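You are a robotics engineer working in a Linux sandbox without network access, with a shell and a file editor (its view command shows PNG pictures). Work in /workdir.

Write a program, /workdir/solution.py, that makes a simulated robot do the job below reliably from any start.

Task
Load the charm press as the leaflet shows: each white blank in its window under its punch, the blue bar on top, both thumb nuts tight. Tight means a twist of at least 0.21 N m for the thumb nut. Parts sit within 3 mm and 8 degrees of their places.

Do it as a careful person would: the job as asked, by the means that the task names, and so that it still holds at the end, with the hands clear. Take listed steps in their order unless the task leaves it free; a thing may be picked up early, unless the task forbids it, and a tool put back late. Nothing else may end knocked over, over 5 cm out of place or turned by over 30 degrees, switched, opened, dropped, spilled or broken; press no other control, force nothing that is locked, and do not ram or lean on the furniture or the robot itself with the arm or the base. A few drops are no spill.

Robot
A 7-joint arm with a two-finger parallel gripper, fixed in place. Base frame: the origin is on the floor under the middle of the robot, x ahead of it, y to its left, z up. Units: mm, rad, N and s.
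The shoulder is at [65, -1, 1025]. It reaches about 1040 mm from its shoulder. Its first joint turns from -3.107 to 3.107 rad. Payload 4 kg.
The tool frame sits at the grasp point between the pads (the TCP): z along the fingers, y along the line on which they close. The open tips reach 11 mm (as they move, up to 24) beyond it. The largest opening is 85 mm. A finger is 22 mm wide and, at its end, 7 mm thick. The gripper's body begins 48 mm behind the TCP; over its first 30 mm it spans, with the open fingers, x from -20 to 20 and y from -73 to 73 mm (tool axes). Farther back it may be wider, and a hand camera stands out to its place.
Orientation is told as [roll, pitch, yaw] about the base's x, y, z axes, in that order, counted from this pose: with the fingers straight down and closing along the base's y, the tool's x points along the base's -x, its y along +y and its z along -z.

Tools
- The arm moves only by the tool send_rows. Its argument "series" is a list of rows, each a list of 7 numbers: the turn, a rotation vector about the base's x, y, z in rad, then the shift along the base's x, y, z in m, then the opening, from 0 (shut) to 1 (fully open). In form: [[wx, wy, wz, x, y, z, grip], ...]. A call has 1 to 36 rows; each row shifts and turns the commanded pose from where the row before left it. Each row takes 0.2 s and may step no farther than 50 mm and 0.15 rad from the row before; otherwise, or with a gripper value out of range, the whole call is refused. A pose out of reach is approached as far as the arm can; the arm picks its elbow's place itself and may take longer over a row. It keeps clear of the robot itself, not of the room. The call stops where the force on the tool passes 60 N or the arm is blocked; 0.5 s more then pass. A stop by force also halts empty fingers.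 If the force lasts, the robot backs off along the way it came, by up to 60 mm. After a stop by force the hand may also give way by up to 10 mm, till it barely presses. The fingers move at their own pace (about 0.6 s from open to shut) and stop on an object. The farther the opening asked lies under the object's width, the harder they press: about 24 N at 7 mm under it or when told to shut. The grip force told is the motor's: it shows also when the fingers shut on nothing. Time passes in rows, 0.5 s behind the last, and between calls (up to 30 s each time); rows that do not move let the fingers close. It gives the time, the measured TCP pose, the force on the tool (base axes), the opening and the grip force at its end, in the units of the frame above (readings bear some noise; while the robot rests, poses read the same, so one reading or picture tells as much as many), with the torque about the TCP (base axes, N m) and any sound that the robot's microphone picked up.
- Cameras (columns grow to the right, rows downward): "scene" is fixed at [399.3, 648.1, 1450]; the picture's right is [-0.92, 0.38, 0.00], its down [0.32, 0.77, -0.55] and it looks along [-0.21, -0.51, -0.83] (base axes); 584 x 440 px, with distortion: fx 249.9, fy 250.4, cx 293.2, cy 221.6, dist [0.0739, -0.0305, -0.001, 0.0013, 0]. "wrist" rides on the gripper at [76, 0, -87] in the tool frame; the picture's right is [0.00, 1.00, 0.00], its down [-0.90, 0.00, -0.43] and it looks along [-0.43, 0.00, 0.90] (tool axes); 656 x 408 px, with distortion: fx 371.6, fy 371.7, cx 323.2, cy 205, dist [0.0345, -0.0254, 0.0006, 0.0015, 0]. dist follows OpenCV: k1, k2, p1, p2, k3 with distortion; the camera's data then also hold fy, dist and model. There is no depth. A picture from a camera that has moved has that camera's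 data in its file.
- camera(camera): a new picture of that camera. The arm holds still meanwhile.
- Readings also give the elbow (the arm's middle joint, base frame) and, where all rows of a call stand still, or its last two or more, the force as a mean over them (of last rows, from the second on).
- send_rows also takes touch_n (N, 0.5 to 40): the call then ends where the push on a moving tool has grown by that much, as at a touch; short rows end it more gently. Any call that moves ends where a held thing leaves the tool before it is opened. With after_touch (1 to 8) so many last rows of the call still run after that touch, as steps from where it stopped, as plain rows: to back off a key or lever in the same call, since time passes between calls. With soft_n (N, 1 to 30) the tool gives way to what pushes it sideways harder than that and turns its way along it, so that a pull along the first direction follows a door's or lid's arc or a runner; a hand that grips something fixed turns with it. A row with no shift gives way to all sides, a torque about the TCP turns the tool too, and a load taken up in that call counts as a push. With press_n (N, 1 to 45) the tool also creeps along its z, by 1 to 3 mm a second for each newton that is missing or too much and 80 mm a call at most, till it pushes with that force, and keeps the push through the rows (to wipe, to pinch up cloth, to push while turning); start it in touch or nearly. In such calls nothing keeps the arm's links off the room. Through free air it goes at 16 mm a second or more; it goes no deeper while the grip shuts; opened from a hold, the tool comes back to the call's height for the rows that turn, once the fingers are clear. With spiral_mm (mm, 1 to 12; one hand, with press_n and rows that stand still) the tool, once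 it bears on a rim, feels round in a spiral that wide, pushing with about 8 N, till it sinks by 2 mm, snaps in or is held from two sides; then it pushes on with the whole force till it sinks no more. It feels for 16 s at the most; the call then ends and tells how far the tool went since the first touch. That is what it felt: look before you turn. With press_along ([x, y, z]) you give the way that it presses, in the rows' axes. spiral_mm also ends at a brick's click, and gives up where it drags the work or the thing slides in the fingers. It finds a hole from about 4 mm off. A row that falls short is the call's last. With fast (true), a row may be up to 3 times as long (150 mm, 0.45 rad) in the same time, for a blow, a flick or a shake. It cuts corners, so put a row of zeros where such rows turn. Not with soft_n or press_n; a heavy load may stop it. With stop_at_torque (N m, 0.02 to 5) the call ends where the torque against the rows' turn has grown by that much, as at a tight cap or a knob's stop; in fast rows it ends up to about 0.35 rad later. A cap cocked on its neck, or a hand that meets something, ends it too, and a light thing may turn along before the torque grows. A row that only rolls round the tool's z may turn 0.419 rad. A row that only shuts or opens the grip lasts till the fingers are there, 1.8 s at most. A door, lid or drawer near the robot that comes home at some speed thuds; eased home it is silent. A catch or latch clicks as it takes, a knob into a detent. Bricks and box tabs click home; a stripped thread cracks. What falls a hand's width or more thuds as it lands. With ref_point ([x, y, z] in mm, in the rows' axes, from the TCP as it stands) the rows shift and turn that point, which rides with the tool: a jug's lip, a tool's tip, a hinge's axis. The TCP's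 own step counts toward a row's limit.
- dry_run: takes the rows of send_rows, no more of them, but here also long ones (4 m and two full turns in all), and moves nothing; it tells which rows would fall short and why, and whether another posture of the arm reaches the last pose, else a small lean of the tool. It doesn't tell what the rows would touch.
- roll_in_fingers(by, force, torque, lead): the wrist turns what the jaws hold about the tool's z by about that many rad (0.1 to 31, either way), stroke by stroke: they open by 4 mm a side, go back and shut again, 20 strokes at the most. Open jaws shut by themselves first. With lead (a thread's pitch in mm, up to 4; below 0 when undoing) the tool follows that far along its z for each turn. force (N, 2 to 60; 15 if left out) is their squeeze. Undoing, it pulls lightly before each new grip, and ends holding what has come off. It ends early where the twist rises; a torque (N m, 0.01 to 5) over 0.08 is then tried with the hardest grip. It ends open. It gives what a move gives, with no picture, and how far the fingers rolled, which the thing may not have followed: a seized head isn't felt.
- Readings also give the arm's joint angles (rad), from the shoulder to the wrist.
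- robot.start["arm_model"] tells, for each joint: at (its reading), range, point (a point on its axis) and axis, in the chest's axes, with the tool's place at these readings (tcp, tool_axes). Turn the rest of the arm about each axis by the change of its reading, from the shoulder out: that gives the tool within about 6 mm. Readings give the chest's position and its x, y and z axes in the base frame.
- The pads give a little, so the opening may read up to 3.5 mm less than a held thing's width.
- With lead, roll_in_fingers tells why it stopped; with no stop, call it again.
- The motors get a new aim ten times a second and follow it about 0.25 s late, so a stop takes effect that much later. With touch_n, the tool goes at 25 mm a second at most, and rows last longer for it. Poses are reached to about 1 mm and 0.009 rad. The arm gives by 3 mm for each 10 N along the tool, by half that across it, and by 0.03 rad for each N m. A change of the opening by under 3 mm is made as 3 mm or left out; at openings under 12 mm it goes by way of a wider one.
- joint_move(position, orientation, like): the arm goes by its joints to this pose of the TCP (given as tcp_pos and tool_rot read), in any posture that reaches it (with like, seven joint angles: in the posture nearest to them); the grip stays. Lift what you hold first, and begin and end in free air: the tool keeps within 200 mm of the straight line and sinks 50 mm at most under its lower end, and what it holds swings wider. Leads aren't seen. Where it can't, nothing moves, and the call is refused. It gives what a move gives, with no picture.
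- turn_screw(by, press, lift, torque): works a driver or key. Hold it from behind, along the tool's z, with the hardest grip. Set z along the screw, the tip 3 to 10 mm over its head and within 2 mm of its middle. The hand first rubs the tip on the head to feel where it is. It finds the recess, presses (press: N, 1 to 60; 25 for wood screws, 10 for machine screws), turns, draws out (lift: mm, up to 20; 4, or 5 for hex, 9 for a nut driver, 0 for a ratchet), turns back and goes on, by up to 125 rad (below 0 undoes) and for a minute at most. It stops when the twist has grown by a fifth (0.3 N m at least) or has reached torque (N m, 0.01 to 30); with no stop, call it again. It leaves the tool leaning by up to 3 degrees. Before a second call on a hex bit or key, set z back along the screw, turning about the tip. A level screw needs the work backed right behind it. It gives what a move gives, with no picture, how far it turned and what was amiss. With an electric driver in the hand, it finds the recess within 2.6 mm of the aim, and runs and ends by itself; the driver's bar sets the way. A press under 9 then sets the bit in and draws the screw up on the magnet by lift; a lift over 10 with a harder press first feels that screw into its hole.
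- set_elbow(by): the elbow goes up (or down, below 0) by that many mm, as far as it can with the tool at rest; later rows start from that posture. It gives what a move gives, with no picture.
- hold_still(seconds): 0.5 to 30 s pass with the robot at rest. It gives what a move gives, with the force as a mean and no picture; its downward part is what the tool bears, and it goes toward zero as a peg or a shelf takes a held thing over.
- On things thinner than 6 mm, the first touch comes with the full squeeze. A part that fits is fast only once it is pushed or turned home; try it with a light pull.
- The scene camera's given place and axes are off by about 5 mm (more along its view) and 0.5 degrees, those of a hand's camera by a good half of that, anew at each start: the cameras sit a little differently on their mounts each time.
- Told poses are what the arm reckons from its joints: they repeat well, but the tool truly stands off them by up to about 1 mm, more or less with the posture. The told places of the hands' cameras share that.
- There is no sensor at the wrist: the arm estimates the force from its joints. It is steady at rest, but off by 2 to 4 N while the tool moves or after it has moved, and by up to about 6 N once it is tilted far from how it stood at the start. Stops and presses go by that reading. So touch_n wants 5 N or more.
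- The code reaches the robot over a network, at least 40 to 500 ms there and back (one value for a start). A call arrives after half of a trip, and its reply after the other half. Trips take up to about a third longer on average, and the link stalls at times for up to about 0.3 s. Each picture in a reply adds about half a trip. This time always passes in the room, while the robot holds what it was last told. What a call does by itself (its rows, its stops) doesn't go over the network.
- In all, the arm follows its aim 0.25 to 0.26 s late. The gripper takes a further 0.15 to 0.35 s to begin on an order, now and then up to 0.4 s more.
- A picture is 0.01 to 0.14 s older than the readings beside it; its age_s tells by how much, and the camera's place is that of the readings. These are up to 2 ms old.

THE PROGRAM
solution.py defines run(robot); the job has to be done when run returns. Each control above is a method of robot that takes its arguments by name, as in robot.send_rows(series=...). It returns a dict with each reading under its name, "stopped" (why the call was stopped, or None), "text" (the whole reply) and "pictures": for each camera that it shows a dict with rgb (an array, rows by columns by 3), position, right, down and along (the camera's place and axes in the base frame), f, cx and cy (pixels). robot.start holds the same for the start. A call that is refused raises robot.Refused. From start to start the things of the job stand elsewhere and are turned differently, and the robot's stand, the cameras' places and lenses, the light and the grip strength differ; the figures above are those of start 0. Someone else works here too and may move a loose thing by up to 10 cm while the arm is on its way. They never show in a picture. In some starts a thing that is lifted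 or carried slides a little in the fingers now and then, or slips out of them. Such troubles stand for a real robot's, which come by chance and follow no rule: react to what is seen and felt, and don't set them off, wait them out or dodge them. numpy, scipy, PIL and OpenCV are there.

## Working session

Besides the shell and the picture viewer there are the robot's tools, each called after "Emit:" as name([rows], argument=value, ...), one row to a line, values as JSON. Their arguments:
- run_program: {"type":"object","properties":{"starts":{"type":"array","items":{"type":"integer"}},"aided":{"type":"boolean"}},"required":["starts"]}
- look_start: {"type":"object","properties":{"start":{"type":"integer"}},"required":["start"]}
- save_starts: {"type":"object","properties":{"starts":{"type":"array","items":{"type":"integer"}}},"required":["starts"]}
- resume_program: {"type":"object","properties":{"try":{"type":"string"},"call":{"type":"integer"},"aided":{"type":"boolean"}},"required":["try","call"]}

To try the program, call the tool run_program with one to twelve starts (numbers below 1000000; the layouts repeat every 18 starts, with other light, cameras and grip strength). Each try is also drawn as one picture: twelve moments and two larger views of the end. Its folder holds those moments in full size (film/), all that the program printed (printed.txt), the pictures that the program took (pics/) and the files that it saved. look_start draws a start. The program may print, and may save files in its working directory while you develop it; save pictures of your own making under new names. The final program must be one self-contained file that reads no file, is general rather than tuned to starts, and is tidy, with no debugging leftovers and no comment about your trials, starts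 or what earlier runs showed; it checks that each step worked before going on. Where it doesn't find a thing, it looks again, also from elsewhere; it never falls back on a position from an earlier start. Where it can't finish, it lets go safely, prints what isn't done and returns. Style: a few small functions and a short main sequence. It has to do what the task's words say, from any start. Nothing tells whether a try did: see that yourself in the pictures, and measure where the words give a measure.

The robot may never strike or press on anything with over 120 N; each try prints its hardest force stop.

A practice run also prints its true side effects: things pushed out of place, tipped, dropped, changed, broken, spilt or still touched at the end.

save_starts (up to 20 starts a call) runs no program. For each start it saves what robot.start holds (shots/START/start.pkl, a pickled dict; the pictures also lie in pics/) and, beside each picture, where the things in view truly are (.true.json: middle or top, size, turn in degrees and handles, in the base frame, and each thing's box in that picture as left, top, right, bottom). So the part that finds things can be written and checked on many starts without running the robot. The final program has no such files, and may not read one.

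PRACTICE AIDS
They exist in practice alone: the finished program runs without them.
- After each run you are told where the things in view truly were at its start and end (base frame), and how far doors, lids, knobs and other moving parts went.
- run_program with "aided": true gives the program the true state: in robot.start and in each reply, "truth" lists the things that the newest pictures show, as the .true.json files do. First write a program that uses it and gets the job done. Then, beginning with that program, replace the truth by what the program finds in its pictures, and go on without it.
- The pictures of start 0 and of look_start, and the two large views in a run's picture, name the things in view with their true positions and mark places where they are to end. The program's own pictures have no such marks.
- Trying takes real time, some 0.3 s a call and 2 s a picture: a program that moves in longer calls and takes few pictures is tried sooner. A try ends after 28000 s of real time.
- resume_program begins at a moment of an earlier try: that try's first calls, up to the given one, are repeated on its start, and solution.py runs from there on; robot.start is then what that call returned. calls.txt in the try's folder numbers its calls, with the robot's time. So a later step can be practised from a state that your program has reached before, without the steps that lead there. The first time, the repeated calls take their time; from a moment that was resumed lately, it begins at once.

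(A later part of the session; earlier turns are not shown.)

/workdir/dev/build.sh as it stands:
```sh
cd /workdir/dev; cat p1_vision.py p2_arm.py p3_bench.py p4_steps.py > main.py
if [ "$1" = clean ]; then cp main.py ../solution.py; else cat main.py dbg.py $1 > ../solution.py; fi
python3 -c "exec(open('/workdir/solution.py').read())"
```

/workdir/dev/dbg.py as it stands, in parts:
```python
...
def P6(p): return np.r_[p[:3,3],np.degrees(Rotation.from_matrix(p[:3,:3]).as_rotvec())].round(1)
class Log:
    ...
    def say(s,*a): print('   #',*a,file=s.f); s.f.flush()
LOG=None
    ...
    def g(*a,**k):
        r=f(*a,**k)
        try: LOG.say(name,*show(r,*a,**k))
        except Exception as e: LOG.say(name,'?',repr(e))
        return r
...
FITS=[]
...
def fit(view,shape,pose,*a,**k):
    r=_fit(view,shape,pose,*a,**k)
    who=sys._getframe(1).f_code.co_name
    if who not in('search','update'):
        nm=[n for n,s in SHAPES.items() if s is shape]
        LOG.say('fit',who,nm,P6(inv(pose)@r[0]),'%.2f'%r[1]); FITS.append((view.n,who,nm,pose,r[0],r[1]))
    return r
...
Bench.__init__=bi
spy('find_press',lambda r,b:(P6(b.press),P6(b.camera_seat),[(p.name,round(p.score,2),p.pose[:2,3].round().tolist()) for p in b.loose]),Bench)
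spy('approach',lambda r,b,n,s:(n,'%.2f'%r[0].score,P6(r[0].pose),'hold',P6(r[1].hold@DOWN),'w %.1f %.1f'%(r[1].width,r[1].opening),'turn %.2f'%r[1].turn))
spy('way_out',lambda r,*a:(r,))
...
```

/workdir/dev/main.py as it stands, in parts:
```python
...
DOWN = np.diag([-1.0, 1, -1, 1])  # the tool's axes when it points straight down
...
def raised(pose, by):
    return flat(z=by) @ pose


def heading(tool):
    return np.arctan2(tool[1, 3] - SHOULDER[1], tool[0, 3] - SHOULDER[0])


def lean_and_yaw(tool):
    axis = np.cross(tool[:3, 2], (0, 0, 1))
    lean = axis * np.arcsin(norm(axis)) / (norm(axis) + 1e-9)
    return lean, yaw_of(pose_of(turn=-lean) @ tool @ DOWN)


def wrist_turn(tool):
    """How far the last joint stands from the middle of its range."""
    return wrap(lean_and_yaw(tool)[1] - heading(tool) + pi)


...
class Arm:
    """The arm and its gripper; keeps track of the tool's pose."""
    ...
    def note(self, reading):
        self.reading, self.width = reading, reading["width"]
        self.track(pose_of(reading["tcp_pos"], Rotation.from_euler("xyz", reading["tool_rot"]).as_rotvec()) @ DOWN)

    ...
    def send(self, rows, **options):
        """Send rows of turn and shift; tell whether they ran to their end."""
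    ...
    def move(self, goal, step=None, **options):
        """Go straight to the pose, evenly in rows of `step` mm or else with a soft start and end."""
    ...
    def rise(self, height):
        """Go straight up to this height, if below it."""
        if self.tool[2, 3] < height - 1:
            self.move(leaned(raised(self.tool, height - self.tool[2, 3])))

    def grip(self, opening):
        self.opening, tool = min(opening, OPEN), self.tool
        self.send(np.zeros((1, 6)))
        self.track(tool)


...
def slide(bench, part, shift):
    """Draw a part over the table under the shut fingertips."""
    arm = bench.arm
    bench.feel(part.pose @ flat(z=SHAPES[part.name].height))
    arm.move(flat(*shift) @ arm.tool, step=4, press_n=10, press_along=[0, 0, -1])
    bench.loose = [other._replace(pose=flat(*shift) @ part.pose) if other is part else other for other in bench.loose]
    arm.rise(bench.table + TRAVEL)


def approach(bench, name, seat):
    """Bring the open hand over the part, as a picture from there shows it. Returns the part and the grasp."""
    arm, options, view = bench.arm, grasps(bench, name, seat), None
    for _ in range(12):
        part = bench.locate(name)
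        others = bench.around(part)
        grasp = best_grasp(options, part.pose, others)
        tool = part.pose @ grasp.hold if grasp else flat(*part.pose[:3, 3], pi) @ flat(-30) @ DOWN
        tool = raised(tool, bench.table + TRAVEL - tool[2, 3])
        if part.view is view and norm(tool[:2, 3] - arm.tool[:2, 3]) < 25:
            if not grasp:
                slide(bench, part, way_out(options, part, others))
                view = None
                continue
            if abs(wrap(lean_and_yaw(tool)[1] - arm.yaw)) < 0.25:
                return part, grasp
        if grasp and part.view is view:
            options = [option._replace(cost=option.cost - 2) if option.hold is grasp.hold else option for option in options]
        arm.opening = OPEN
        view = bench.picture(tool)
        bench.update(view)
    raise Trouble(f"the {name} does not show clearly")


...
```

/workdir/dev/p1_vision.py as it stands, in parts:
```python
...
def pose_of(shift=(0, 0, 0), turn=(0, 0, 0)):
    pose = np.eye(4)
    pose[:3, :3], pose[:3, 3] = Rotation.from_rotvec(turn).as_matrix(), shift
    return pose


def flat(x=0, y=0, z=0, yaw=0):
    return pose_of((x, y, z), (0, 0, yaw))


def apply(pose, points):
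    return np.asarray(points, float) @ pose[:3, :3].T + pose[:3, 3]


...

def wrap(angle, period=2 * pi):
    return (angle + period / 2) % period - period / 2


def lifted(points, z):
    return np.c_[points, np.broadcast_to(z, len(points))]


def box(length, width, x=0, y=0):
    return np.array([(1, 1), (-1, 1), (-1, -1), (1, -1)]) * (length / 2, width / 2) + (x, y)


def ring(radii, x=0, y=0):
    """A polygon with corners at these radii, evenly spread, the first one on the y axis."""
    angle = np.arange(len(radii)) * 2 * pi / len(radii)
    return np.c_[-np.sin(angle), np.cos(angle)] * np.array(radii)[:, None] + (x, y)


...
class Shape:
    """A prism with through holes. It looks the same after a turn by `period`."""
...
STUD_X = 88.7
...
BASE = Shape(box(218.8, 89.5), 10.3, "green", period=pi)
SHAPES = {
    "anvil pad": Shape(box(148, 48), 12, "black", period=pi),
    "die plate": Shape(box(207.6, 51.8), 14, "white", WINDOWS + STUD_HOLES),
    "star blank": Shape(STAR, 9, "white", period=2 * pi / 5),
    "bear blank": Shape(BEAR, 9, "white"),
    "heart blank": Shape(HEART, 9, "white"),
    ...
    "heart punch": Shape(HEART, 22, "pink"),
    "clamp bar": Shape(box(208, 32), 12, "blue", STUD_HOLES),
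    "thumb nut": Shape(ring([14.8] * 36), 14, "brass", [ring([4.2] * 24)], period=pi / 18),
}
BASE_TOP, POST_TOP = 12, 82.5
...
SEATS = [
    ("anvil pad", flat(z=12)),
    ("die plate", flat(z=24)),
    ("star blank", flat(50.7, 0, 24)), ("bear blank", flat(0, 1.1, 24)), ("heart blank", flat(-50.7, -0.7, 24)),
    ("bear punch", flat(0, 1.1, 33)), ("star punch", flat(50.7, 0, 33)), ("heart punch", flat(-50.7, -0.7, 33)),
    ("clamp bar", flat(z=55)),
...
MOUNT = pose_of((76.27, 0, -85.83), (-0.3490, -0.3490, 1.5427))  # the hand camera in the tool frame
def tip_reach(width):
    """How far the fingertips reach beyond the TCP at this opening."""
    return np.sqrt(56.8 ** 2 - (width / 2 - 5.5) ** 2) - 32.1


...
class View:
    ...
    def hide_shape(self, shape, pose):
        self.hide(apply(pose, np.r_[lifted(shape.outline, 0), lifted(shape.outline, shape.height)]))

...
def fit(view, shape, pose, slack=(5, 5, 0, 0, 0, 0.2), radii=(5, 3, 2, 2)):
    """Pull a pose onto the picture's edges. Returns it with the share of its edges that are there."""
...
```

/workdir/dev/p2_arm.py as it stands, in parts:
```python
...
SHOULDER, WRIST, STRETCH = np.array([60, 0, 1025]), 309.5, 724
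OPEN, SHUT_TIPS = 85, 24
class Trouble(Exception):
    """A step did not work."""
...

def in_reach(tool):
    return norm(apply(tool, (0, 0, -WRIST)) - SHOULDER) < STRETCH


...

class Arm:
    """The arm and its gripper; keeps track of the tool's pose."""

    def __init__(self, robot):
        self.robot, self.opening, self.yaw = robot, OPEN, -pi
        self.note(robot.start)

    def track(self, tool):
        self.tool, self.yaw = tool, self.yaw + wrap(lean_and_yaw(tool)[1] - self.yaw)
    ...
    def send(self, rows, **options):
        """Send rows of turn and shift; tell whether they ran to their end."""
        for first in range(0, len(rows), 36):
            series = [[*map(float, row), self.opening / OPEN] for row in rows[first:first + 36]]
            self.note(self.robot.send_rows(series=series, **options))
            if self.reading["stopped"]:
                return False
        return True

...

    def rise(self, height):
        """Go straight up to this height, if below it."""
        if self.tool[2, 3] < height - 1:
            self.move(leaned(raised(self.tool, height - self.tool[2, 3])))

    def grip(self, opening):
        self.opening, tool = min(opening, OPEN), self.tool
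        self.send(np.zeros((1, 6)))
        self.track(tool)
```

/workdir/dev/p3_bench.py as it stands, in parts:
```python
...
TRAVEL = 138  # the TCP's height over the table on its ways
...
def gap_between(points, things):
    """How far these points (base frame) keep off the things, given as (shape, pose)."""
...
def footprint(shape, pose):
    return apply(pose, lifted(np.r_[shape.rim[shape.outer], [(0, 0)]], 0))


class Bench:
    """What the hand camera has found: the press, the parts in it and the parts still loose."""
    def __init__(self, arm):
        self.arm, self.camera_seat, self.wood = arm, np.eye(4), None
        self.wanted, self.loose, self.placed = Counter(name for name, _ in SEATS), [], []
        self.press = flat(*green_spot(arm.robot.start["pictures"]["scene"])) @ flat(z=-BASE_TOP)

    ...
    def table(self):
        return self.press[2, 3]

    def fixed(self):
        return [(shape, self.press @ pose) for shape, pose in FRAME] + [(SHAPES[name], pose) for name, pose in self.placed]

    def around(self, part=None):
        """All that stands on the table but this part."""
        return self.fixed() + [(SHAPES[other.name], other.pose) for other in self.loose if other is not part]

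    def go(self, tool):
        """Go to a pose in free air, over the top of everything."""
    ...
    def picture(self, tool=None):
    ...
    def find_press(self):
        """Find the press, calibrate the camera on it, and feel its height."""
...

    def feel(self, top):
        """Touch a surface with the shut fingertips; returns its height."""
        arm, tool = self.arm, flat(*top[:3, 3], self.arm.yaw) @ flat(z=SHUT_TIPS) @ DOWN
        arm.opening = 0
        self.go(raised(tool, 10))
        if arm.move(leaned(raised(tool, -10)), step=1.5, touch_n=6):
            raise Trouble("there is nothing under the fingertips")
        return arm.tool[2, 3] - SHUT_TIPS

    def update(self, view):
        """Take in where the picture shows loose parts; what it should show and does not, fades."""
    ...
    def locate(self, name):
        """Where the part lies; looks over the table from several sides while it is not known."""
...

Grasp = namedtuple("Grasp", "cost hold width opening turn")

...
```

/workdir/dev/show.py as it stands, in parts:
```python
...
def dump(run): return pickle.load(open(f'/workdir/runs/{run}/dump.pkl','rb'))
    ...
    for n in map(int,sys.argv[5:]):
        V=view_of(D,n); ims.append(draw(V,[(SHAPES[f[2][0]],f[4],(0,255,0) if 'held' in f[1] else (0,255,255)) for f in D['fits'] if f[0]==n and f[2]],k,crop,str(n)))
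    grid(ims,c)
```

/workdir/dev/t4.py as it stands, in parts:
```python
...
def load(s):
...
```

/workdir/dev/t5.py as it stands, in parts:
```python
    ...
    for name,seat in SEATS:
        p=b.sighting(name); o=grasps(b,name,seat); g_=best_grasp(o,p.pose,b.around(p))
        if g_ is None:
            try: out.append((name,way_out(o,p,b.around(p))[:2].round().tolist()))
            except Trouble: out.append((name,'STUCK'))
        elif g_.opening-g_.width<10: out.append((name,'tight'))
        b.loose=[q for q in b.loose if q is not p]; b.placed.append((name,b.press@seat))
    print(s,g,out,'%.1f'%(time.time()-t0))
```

View /workdir/pics/a.png

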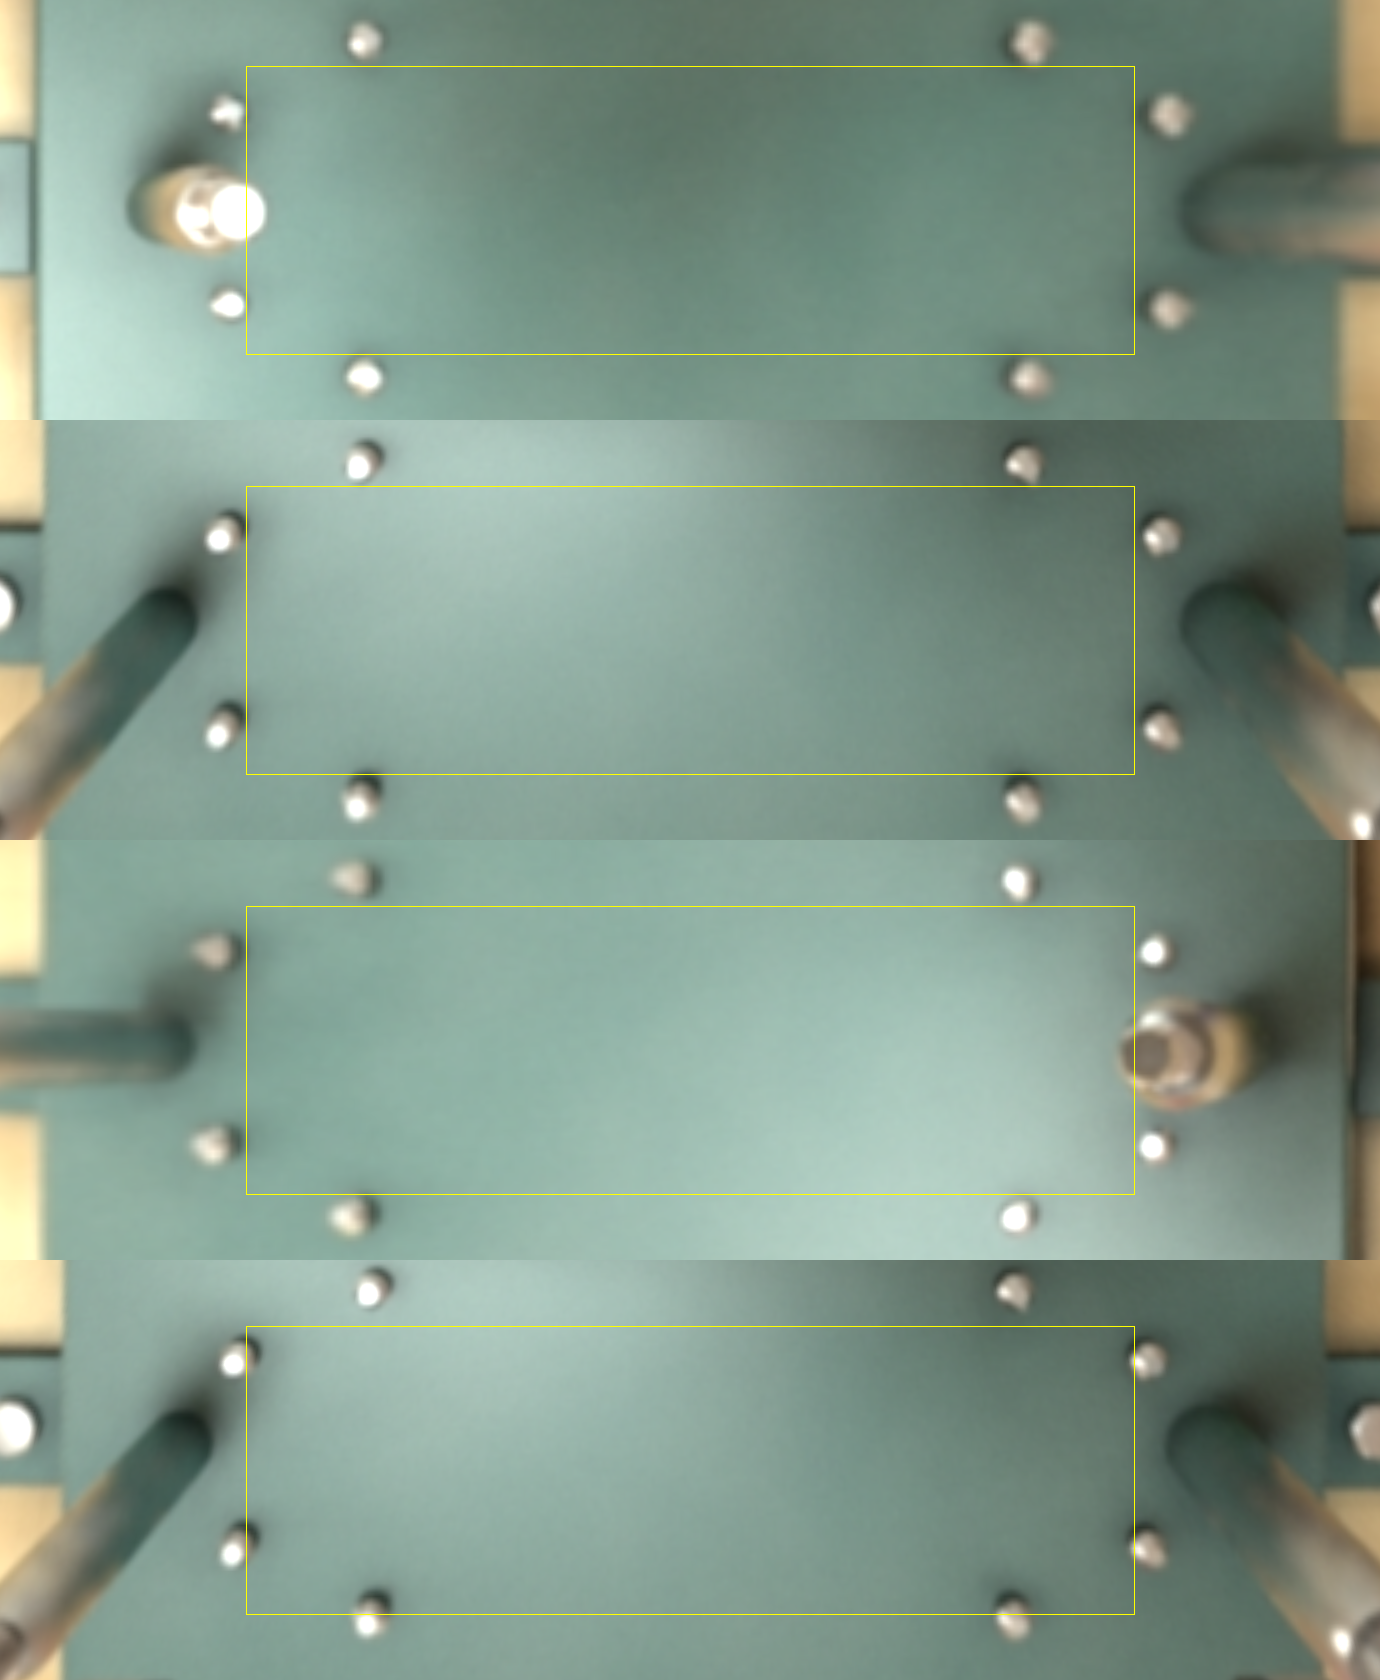

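```bash
cd /workdir/dev; python3 - <<'E'
import pickle,numpy as np
seat,b=pickle.load(open('seat2.pkl','rb')); D=pickle.load(open('/workdir/runs/009_start2/dump.pkl','rb'))
open('x2.py','w').write(f'''
def _run(robot):
    arm=Arm(robot); b=Bench.__new__(Bench); LOG.bench=b; b.arm=arm; arm.opening=0; arm.yaw=lean_and_yaw(arm.tool)[1]; arm.yaw=heading(arm.tool)-pi+wrist_turn(arm.tool)
    b.camera_seat=np.array({seat.tolist()}); b.wood=np.array({D['wood'].tolist()}); b.press=flat(562.8,199.8,734.4,-pi/2); b.placed=[]; b.loose=[]
    v=b.picture(); sh=SHAPES['thumb nut']
    p,s=fit(v,sh,v.tool@DOWN@flat(z=-29.1),(3,3,0,0,0,0),(8,5,3,2,2)); hold=inv(p)@v.tool; LOG.say(P6(hold))
    goal=flat(*apply(b.press,(STUD_X,0,67))-p[:3,3])@v.tool
    arm.move(raised(goal,19)); b.picture()
    arm.move(raised(goal,0),step=1.5,touch_n=8); LOG.say('left',arm.tool[2,3]-goal[2,3]); b.picture()
    arm.send(np.zeros((5,6)),press_n=10); LOG.say('left',arm.tool[2,3]-goal[2,3])
    arm.send(np.zeros((5,6)),press_n=10,spiral_mm=3); LOG.say('left',arm.tool[2,3]-goal[2,3]); b.picture()
    arm.send(np.tile([0,0,-.3,0,0,-.00006],(5,1)),press_n=6,stop_at_torque=.3); LOG.say('left',arm.tool[2,3]-goal[2,3])
    for _ in range(5):
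        arm.note(robot.roll_in_fingers(by=25,force=15,torque=0.3,lead=1.25)); LOG.say('left',arm.tool[2,3]-goal[2,3],arm.reading['text']); b.picture()
        if arm.reading['stopped']: break
    arm.grip(0)
    arm.send(np.tile([0,0,-.03,0,0,0],(20,1)),stop_at_torque=.26); LOG.say(arm.reading['text'])
    arm.grip(45); arm.rise(900); b.picture()
''')
E
sh build.sh x2.py; sed -n 216,220p ../runs/009_start2/calls.txt
```

```text
216 405.3 s send_rows
217 405.7 s camera
218 407.2 s send_rows
219 407.7 s camera
220 409.2 s send_rows
```

Emit:
resume_program(try="009_start2", call=218)

```text
start 2: the program ran to its end; ended at 648 s after 20 calls; force stops 0; side effects: none; picture: runs/010_start2/film.png
truly, at the start (base frame, mm): anvil pad middle [584.0, 442.0, 741.0], turned -6.0 degrees; die plate middle [649.0, 241.0, 742.0], turned -83.0 degrees; heart blank middle [434.0, 412.0, 739.0], turned -2.0 degrees; heart punch middle [469.0, 123.0, 746.0], turned -167.0 degrees; bear blank middle [502.0, 48.0, 739.0], turned 149.0 degrees; bear punch middle [449.0, 205.0, 746.0], turned -123.0 degrees; star blank middle [467.0, 280.0, 739.0], turned -120.0 degrees; star punch middle [523.0, -80.0, 746.0], turned -44.0 degrees; clamp bar middle [674.0, 14.0, 741.0], turned 113.0 degrees; thumb nut middle [410.0, -62.0, 742.0], turned 50.0 degrees; thumb nut middle [634.0, -128.0, 742.0], turned 110.0 degrees; bear ear middle [453.0, 635.0, 745.0], turned -90.0 degrees
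truly, at the end (base frame, mm): anvil pad middle [564.0, 204.0, 755.0], turned 90.0 degrees; die plate middle [563.0, 200.0, 768.0], turned -90.0 degrees; heart punch middle [563.0, 250.0, 783.0], turned -90.0 degrees; bear punch middle [564.0, 200.0, 781.0], turned -90.0 degrees; star punch middle [562.0, 150.0, 780.0], turned 54.0 degrees; clamp bar middle [563.0, 199.0, 804.0], turned -90.0 degrees; thumb nut middle [563.0, 111.0, 808.0], turned -135.0 degrees; thumb nut middle [634.0, -128.0, 742.0], turned 110.0 degrees; leaflet middle [856.0, 274.0, 868.0], turned -94.0 degrees
```

```bash
cd /workdir; grep -vE "^(joint|elbow|chest|time_s|tcp_pos|tool_rot|ft_force|width|finger_f|[0-9]+ camera)" runs/010_start2/log.txt | cut -c1-400; cd dev; python3 show.py 010_start2 1.2 4 "(170,100,480,370)" $(grep camera ../runs/010_start2/log.txt | cut -d' ' -f1)
```

```text
   # fit _run ['thumb nut'] [-2. -0.  0. -0. -0. -0.] 0.55
   # [  2.    0.   29.1   0.  180.   -0. ]
2 > n=2 d=[-5.6, -1.5, -6.2] g=0 t 409.3 [559.8 111.3 849.4] F [0.2 0.1 0.1] M0.01 w 30.1  
4 > touch_n=8 n=13 d=[-1.0, -0.3, -19.2] g=0 t 413.3 [561.1 110.3 837.4] F [ 4.  -0.1  0. ] M0.05 w 30.1 STOP row 13: TOUCH
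   # left 7.026628160741893
6 > press_n=10 n=5 d=[0.0, 0.0, 0.0] g=0 t 415.9 [561.  110.3 837.4] F [ 1.8 -1.8  8.7] M0.04 w 30.1  
   # left 7.026628160741893
7 > press_n=10 spiral_mm=3 n=5 d=[0.0, 0.0, 0.0] g=0 t 433.1 [560.9 110.3 837.1] F [ 5.8 -3.9  8.3] M-0.01 w 30.1  the tool went since the first touch: [-0.1, 0.1, -0.3]
   # left 6.726628160741939
9 > press_n=6 stop_at_torque=0.3 n=5 d=[0.0, 0.0, -0.3] g=0 t 436.9 [562.3 112.3 836.6] F [10.1 -1.2  6.1] M0.15 w 30.1  
   # left 6.226628160741939
10 roll_in_fingers by=25 force=15 torque=0.3 lead=1.25 t 501.8 [562.6 111.6 835. ] F [-0.1  0.2  1.2] M-0.07 w 44.8  fingers rolled: 14.486 | strokes: 6
   # left 4.626628160741916 time_s: 501.8
mean force: [-0.03, 0.12, 0.48]
moment: [-0.18, 0.02, -0.07]
fingers rolled: 14.486
strokes: 6
12 roll_in_fingers by=25 force=15 torque=0.3 lead=1.25 t 563.7 [563.3 111.1 833.3] F [-0.7  0.4  1.1] M-0.06 w 44.8  fingers rolled: 12.566 | strokes: 5
   # left 2.9266281607418705 time_s: 563.7
mean force: [-0.67, 0.15, 1.06]
moment: [-0.09, -0.04, -0.06]
fingers rolled: 12.566
strokes: 5
14 roll_in_fingers by=25 force=15 torque=0.3 lead=1.25 t 640.3 [562.9 111.3 830.7] F [-0.3 -0.7  0.1] M-0.18 w 43.2 STOP fingers rolled: 11.886 | strokes: 7 | stopped: the twist at the wrist rose to the torque asked for
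   # left 0.32662816074196144 time_s: 640.3
mean force: [-0.4, -0.65, 0.11]
moment: [0.08, 0.13, -0.18]
fingers rolled: 11.886
strokes: 7
stopped: the twist at the wrist rose to the torque asked for
16 > n=1 d=[0.0, 0.0, 0.0] g=0 t 642.5 [562.9 111.3 830.7] F [-0.4 -0.7  0.1] M-0.15 w 30.1  
17 > stop_at_torque=0.26 n=20 d=[0.0, 0.0, 0.0] g=0 t 643.8 [562.9 111.3 830.7] F [-0.5  0.  -0.5] M-0.18 w 30.1 STOP row 3: the torque grew by the amount asked; the commanded pose is now the measured one
   # time_s: 643.8
moment: [-0.12, 0.0, -0.18]
stopped in row 3: the torque grew by the amount asked; the commanded pose is now the measured one
18 > n=1 d=[0.0, 0.0, 0.0] g=45 t 645.3 [562.9 111.3 830.7] F [-1.  -0.2 -0.5] M-0.13 w 45.2  
19 > n=4 d=[0.0, 0.0, 69.3] g=45 t 647.1 [563.5 110.8 900.3] F [-0.9  1.  -0.4] M-0.03 w 45.2  
```

View /workdir/pics/a.png

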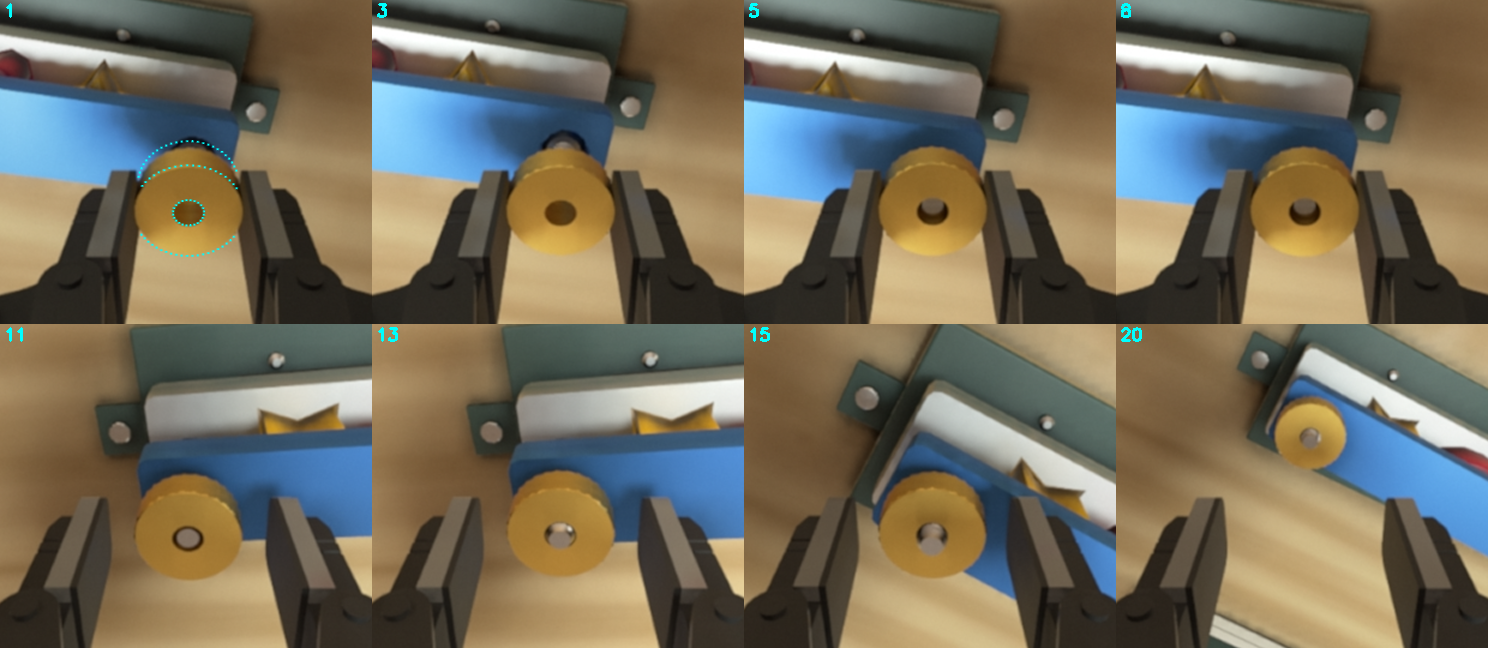

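```bash
cd /workdir/dev; python3 - <<'E'
def rep(a,b):
    global s
    assert s.count(a)==1,(a,s.count(a)); s=s.replace(a,b)
p='p1_vision.py'; s=open(p).read()
rep('Shape(ring([14.8] * 36), 14','Shape(ring([14.55] * 36), 14')
rep('Shape(box(148, 48), 12','Shape(box(147.6, 47.5), 12')
rep('Shape(box(207.6, 51.8), 14','Shape(box(207.4, 51.4), 14')
rep('Shape(box(208, 32), 12','Shape(box(207.4, 31.5), 12')
open(p,'w').write(s)

p='p2_arm.py'; s=open(p).read()
i=s.index('def in_reach'); j=s.index('class Arm')
s=s[:i]+'''def lean_needed(tool):
    """The least turn about the fingertips (tool axes) that brings this pose within the arm's reach."""
    way, hand = apply(inv(tool), SHOULDER) - (0, 0, SHUT_TIPS), WRIST + SHUT_TIPS
    most = np.arccos(np.clip((way @ way + hand ** 2 - STRETCH ** 2) / (2 * hand * norm(way)), -1, 1))
    axis = np.cross((0, 0, -1), way)
    return axis / norm(axis) * max(np.arctan2(norm(axis), -way[2]) - most, 0)


def about_tips(turn):
    return flat(z=SHUT_TIPS) @ pose_of(turn=turn) @ flat(z=-SHUT_TIPS)


def leaned(tool):
    return tool @ about_tips(lean_needed(tool))


'''+s[j:]
rep('''        self.robot, self.opening, self.yaw = robot, OPEN, -pi
''','''        self.robot, self.opening, self.yaw, self.held_width = robot, OPEN, -pi, 0
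''')
rep('''            if self.reading["stopped"]:
                return False
''','''            if self.held_width and self.width < self.held_width / 2:
                self.held_width = 0
                raise Trouble("the part slipped out of the fingers")
            if self.reading["stopped"]:
                return False
''')
rep('''        self.opening, tool = min(opening, OPEN), self.tool
''','''        self.opening, self.held_width, tool = min(opening, OPEN), 0, self.tool
''')
rep('''    def rise(self, height):''','''    def press(self, force, **options):
        """Push straight down with this force."""
        self.send(np.zeros((5, 6)), press_n=force, press_along=[0, 0, -1], **options)

    def rise(self, height):''')
open(p,'w').write(s)

p='p3_bench.py'; s=open(p).read()
rep('''        arm, tool = self.arm, flat(*top[:3, 3], self.arm.yaw) @ flat(z=SHUT_TIPS) @ DOWN
''','''        arm, tool = self.arm, flat(*top[:3, 3], self.sideways(top)) @ flat(z=SHUT_TIPS) @ DOWN
''')
rep('''    def feel(self, top):''','''    def sideways(self, pose):
        """The yaw, near the present one, at which the camera stands out beside the tool as seen from the shoulder."""
        return heading(pose) - np.copysign(pi / 2, wrist_turn(self.arm.tool))

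    def offside(self, points):
        """How far the points lie before or behind the press."""
        return np.abs(apply(inv(self.press), points)[..., 1]).max()

    def feel(self, top):''')
i=s.index('Grasp = namedtuple')
s=s[:i]+'''Grasp = namedtuple("Grasp", "cost hold width opening turn tool")

# Ways to take each kind of part, the best first: the turn of the jaws, and the spot gripped.
WAYS = {
    "anvil": [(half, (x * np.cos(half), 0)) for x in (-31, -20, -5, 10) for half in (0, pi)],
    "die": [(half, (x * np.cos(half), 0)) for x in (-32, -45, -20) for half in (0, pi)],
    "star": [(k * pi / 5, (0, 0)) for k in range(10)],
    "bear": [(pi / 2, (0, 3)), (-pi / 2, (0, 3)), (0, (0, 0)), (pi, (0, 0))],
    "heart": [(k * pi / 4, (0, 0)) for k in (1, 3, 5, 7, 0, 4)],
    "thumb": [(k * pi / 8, (0, 0)) for k in range(16)],
}
WAYS["clamp"] = WAYS["die"]
# How far over a part's underside the fingertips may end, the best first.
TIP_HEIGHTS = {"pad": (2.5,), "plate": (2.5,), "bar": (2.5,), "blank": (3.8,), "punch": (8, 14), "nut": (3,)}


def holds(name):
    """The tool poses (in the part's frame) that can hold it, with their rank and the width gripped."""
    shape, (kind, sort) = SHAPES[name], name.split()
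    for rank, (turn, spot) in enumerate(WAYS[kind]):
        jaws = flat(*spot, 0, turn)
        rim = apply(inv(jaws), lifted(shape.rim[shape.outer], 0))
        across = rim[np.abs(rim[:, 0]) <= 11, 1]
        width = np.ptp(across)
        for level, height in enumerate(TIP_HEIGHTS[sort]):
            hold = jaws @ flat(0, across.min() + width / 2, height + tip_reach(width)) @ DOWN
            yield (0 if kind in ("star", "thumb") else rank // 2 * 0.8) + 3 * level, hold, width


def finger_points(*widths):
    """Points on the fingers (tool frame) at these openings."""
    return np.array([(x, side * (width / 2 + thickness * share), tip_reach(width) - back)
                     for width in widths for side in (-1, 1) for x in (-11, -4, 4, 11) for share in (0, 0.5, 1)
                     for back, thickness in ((0, 7.5), (7, 12), (16, 17), (35, 25))])


def seating(bench, name, seat, hold, width):
    """The cheapest of the equal turns at which the part can be seated from this hold: (cost, turn)."""
    tall = [thing for thing in bench.fixed() if thing[0].height > 20]
    fingers, options = finger_points(width + 8), [(np.inf, 0)]
    for turn in np.arange(0, 2 * pi - 0.01, SHAPES[name].period):
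        tool = bench.press @ seat @ flat(yaw=turn) @ hold
        gap = gap_between(apply(tool, fingers), tall)
        if gap > 2 and abs(wrist_turn(tool)) < 2.6:
            options.append((0.5 * abs(wrist_turn(tool)) - 0.3 * min(gap, 8), turn))
    return min(options)


def grasps(bench, name, seat):
    """The grasps with which the part can be seated, wherever it lies."""
    options = []
    for rank, hold, width in holds(name):
        cost, turn = seating(bench, name, seat, hold, width)
        if cost < np.inf:
            options += [Grasp(rank + cost + extra, hold, width, width + 2 * margin, turn, None)
                        for margin, extra in ((8, 0), (4, 2.5))]
    return options


def best_grasp(bench, options, part, pose, room=1.5):
    """The best grasp of the part at this pose that the arm reaches and the fingers have room for, or None."""
    rated, others = [], bench.around(part)
    for grasp in options:
        tool = pose @ grasp.hold
        lean = lean_needed(raised(tool, 10))
        if norm(lean) < (0.11 if SHAPES[part.name].long else 0.02) and abs(wrist_turn(tool)) < 2.7:
            tool = raised(tool @ about_tips(lean), np.abs(lean) @ (grasp.width / 2, 11, 0))
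            hold = raised(grasp.hold @ about_tips(lean * (0, 1, 0)), 11 * abs(lean[1]))
            gap = gap_between(apply(tool, finger_points(grasp.opening, grasp.width)), others)
            cost = (grasp.cost + 0.3 * abs(wrist_turn(tool)) - 0.6 * min(gap, 7) + 30 * norm(lean)
                    + 0.1 * max(bench.offside((tool @ MOUNT)[:3, 3]) - 170, 0))
            if gap > room:
                rated.append(grasp._replace(cost=cost, hold=hold, tool=tool))
    return min(rated, key=lambda grasp: grasp.cost, default=None)


def way_out(bench, options, part):
    """The shortest slide over the table after which the part can be grasped."""
    outline, others = footprint(SHAPES[part.name], part.pose), bench.around(part)
    least, farthest = min(gap_between(outline, others) - 0.5, 3), max(bench.offside(outline) + 1, 150)
    ways = [np.array([np.cos(turn), np.sin(turn), 0]) for turn in np.arange(16) * pi / 8]
    for length in range(8, 160, 8):
        ways = [way for way in ways
                if gap_between(outline + way * length, others) > least and bench.offside(outline + way * length) < farthest]
        for way in ways:
            if all(best_grasp(bench, options, part, flat(*way * (length - short)) @ part.pose, room)
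                   for short, room in ((0, 5), (8, 1.5))):
                return way * length
    raise Trouble(f"the fingers have no room at the {part.name}")


'''
open(p,'w').write(s)
E
cat > p4_steps.py <<'E'
# ---------------------------------------------------------------- picking

def slide(bench, part, shift):
    """Draw a part over the table under the shut fingertips."""
    arm, shape = bench.arm, SHAPES[part.name]
    bench.feel(part.pose @ flat(0, -21 if part.name == "die plate" else 0, shape.height))
    arm.move(flat(*shift) @ arm.tool, step=4, press_n=10, press_along=[0, 0, -1])
    bench.loose = [other._replace(pose=flat(*shift) @ part.pose) if other is part else other for other in bench.loose]


def approach(bench, name, seat):
    """Bring the open hand over the part, as a picture from there shows it. Returns the part and the grasp."""
    arm, options, view = bench.arm, grasps(bench, name, seat), None
    for _ in range(12):
        part = bench.locate(name)
        grasp = best_grasp(bench, options, part, part.pose)
        tool = grasp.tool if grasp else flat(*part.pose[:3, 3], bench.sideways(part.pose)) @ flat(-30) @ DOWN
        tool = leaned(raised(tool, bench.table + TRAVEL - tool[2, 3]))
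        seen_now = part.view is view
        if seen_now and grasp and norm(tool[:2, 3] - arm.tool[:2, 3]) < 25 and turn_between(tool, arm.tool) < 0.25:
            return part, grasp
        if seen_now and not grasp and norm(tool[:2, 3] - arm.tool[:2, 3]) < 70:
            slide(bench, part, way_out(bench, options, part))
            view = None
            continue
        if seen_now and grasp:
            options = [option._replace(cost=option.cost - 2 * (turn_between(option.hold, grasp.hold) < 0.2)) for option in options]
        arm.rise(bench.table + TRAVEL)
        arm.opening = OPEN
        view = bench.picture(tool)
        bench.update(view)
    raise Trouble(f"the {name} does not show clearly")


class Load:
    """A part in the fingers; `hold` is the tool's pose in the part's frame."""

    def __init__(self, view, name, grasp):
        self.name, self.shape, self.sort, self.grasp = name, SHAPES[name], name.split()[1], grasp
        pose, self.support = fit(view, self.shape, view.tool @ inv(grasp.hold), (2, 2, 0, 0, 0, 0.1), (10, 6, 4, 3, 2, 2))
        self.hold = inv(pose) @ view.tool

    def follow(self, view):
        """See whether the part has slid in the fingers, and where to."""
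        before = view.tool @ inv(self.hold)
        pose, support = fit(view, self.shape, before, (0.5, 0.5, 0, 0, 0, 0.02), (4, 3, 2, 2))
        if norm(pose[:3, 3] - before[:3, 3]) > 0.9 or support < 0.75 * self.support:
            starts = [view.tool @ about_tips((0, pitch, 0)) @ flat(z=drop) @ inv(self.hold)
                      for pitch in (0, -0.06, 0.06, -0.15, 0.15) for drop in (0, 4)]
            free = max((fit(view, self.shape, start, (2, 2, 2, 0.05, 0.05, 0.05), (12, 8, 5, 3, 2, 2)) for start in starts),
                       key=lambda option: option[1])
            if free[1] > support + 0.03:
                pose, support = free
        if support < 0.3:
            raise Trouble(f"the {self.name} sits askew in the fingers")
        self.hold = inv(pose) @ view.tool
        view.hide_shape(self.shape, pose)


def pick(bench, name, seat):
    """Take the part off the table."""
    arm = bench.arm
    part, grasp = approach(bench, name, seat)
    arm.opening = grasp.opening
    arm.move(leaned(raised(grasp.tool, 32)))
    if not arm.move(grasp.tool, step=4, touch_n=8):
        raise Trouble(f"the fingers met something on the way down to the {name}")
    arm.grip(0)
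    if abs(arm.width - grasp.width) > 4:
        arm.grip(grasp.opening)
        raise Trouble(f"the fingers missed the {name}")
    arm.held_width = arm.width
    bench.loose = [other for other in bench.loose if other is not part]
    bench.load = Load(bench.picture(), name, grasp)
    arm.move(leaned(raised(grasp.tool, 25)))
    bench.load.follow(bench.picture())
    return bench.load


def put_back(bench):
    """Set what the fingers hold down where it was taken, and lift the hand clear."""
    arm = bench.arm
    if arm.held_width:
        grasp = bench.load.grasp
        bench.go(raised(grasp.tool, 40))
        arm.move(raised(grasp.tool, -3), step=2, touch_n=6)
        arm.grip(grasp.opening)
    arm.rise(bench.table + TRAVEL)


# ---------------------------------------------------------------- placing

# Heights over a part's seat: where it first meets the press, and where the fingers let go of it.
ENTRY = {"pad": 7, "plate": POST_TOP - 24, "blank": 14, "punch": 5, "bar": POST_TOP - 55, "nut": POST_TOP - 67}
RELEASE = {"pad": 0, "plate": 0, "blank": 10.2, "punch": 0, "bar": 0, "nut": 7}


def frame_in(bench, view, sort, frame):
    """The pose of the press by this picture: by the die plate for what goes into its windows, else by the base."""
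    shape, height = (SHAPES["die plate"], 24) if sort in ("blank", "punch") else (BASE, 0)
    for other, pose in bench.fixed():
        if pose[2, 3] + other.height > bench.table + height + shape.height + 3:
            view.hide_shape(other, pose)
    return fit(view, shape, raised(frame, height), (0.7, 0.7, 0, 0, 0, 0.003), (4, 3, 2, 2))[0] @ flat(z=-height)


def line_up(bench, load, seat):
    """Bring the part just over its seat, by pictures that show both. Returns the seat's pose."""
    frame = dict(bench.placed)["die plate"] @ flat(z=-24) if load.sort in ("blank", "punch") else bench.press
    for gap, aside in ((16, 15 * (load.sort == "plate")), (4, 0)):
        view = bench.picture(raised(frame @ seat @ flat(y=aside) @ load.hold, ENTRY[load.sort] + gap))
        load.follow(view)
        frame = frame_in(bench, view, load.sort, frame)
    bench.arm.move(raised(frame @ seat @ load.hold, ENTRY[load.sort] + 3))
    return frame @ seat


def insert(bench, load, goal):
    """Lower the part till it rests at its depth, feeling round for the way in if it catches."""
    arm, tool = bench.arm, raised(goal @ load.hold, RELEASE[load.sort])
    arm.move(raised(tool, -3.5), step=2.5 if ENTRY[load.sort] > 20 else 1.5, touch_n=9)
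    for options in ({}, {"spiral_mm": 3}):
        if arm.tool[2, 3] - tool[2, 3] > 1.5:
            arm.press(12, **options)
    if arm.tool[2, 3] - tool[2, 3] > 2:
        raise Trouble(f"the {load.name} does not go in")


def place(bench, load, seat):
    """Put the held part into its seat, let go and look at it."""
    arm = bench.arm
    goal = line_up(bench, load, seat @ flat(yaw=load.grasp.turn))
    insert(bench, load, goal)
    bench.picture()
    arm.grip(arm.width + 10)
    arm.rise(bench.table + TRAVEL)
    arm.grip(OPEN)
    rest = raised(goal, RELEASE["nut"]) if load.sort == "nut" else goal
    pose, support = fit(bench.picture(), load.shape, rest, (1, 1, 0, 0, 0, 0.02), (4, 3, 2, 2))
    bench.placed.append((load.name, pose))
    bench.wanted[load.name] -= 1


def install(bench, name, seat):
    """Fetch a part and seat it, starting over when something goes wrong."""
    for _ in range(6):
        try:
            return place(bench, pick(bench, name, seat), seat)
        except Trouble as trouble:
            print(f"Trying again: {trouble}.")
            put_back(bench)
    raise Trouble(f"the {name} could not be put in")


def run(robot):
    bench = Bench(Arm(robot))
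    bench.find_press()
    for name, seat in SEATS:
        install(bench, name, seat)
E
python3 - <<'E'
def rep(a,b):
    global s
    assert s.count(a)==1,(a,s.count(a)); s=s.replace(a,b)
p='p1_vision.py'; s=open(p).read()
rep('''def wrap(''','''def turn_between(one, other):
    return Rotation.from_matrix(one[:3, :3].T @ other[:3, :3]).magnitude()


def wrap(''')
open(p,'w').write(s)
p='p3_bench.py'; s=open(p).read()
rep('self.arm, self.camera_seat, self.wood = arm, np.eye(4), None','self.arm, self.camera_seat, self.wood, self.load = arm, np.eye(4), None, None')
open(p,'w').write(s)
p='dbg.py'; s=open(p).read()
rep("'turn %.2f'%r[1].turn))","'turn %.2f'%r[1].turn,'lean',lean_and_yaw(r[1].tool)[0]))\nspy('insert',lambda r,b,l,g:(l.name,'left %.1f'%(b.arm.tool[2,3]-(g@l.hold)[2,3]-RELEASE[l.sort]),'goal',P6(inv(b.press)@g)))\n_T=Trouble.__init__\ndef ti(self,*a): _T(self,*a); LOG.say('TROUBLE',*a)\nTrouble.__init__=ti")
rep("round(p.score,2)","round(float(p.score),2)")
rep("LOG.say('fit',who,nm,P6(inv(pose)@r[0]),'%.2f'%r[1]); FITS","nm=nm or ['base']; LOG.say('fit',who,nm[0],P6(inv(pose)@r[0]),'%.2f'%r[1]); FITS")
open(p,'w').write(s)
p='show.py'; s=open(p).read()
rep("SHAPES[f[2][0]]","SHAPES.get(f[2][0],BASE)"); rep("if 'held' in f[1]","if f[1] in('follow','__init__','<genexpr>','held_pose')")
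open(p,'w').write(s)
p='t5.py'; s=open(p).read()
rep("best_grasp(o,p.pose,b.around(p))","best_grasp(b,o,p,p.pose)"); rep("way_out(o,p,b.around(p))","way_out(b,o,p)")
rep("        b.loose=[q","        if g_ and norm(lean_and_yaw(g_.tool)[0])>.001: out.append((name,'lean',lean_and_yaw(g_.tool)[0].round(2).tolist(),round(norm(apply(g_.tool,(0,0,-WRIST))-SHOULDER))))\n        b.loose=[q")
open(p,'w').write(s)
E
sh build.sh; export OMP_NUM_THREADS=1; python3 t5.py
```

```text
0 [ 3. -4.] [] 0.7
1 [  5. -10.] [('die plate', 'lean', [0.0, -0.0, 0.0], 723), ('heart punch', [-30.0, 12.0])] 0.5
2 [ 1. -8.] [] 0.4
3 [15. -6.] [('bear blank', [-6.0, 15.0])] 0.5
4 [-3. -8.] [('die plate', [-11.0, 11.0])] 0.5
5 [5. 4.] [('die plate', [24.0, 0.0])] 0.6
6 [11. -2.] [('anvil pad', 'lean', [0.04, -0.05, 0.0], 723)] 0.4
7 [-3. -4.] [] 0.5
8 [  3. -20.] [] 0.5
9 [  5. -22.] [('die plate', [-22.0, 9.0]), ('bear blank', [-22.0, -9.0])] 0.5
10 [  3. -14.] [] 0.4
11 [3. 4.] [('heart punch', 'lean', [-0.0, -0.01, 0.0], 723)] 0.4
12 [ -5. -12.] [] 0.4
13 [-1.  2.] [('die plate', 'lean', [0.01, -0.03, 0.0], 723)] 0.4
14 [  5. -10.] [('die plate', 'lean', [0.0, -0.01, 0.0], 723)] 0.5
15 [-5. 26.] [] 0.4
16 [ 1. -6.] [] 0.4
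17 [  5. -10.] [] 0.4
```

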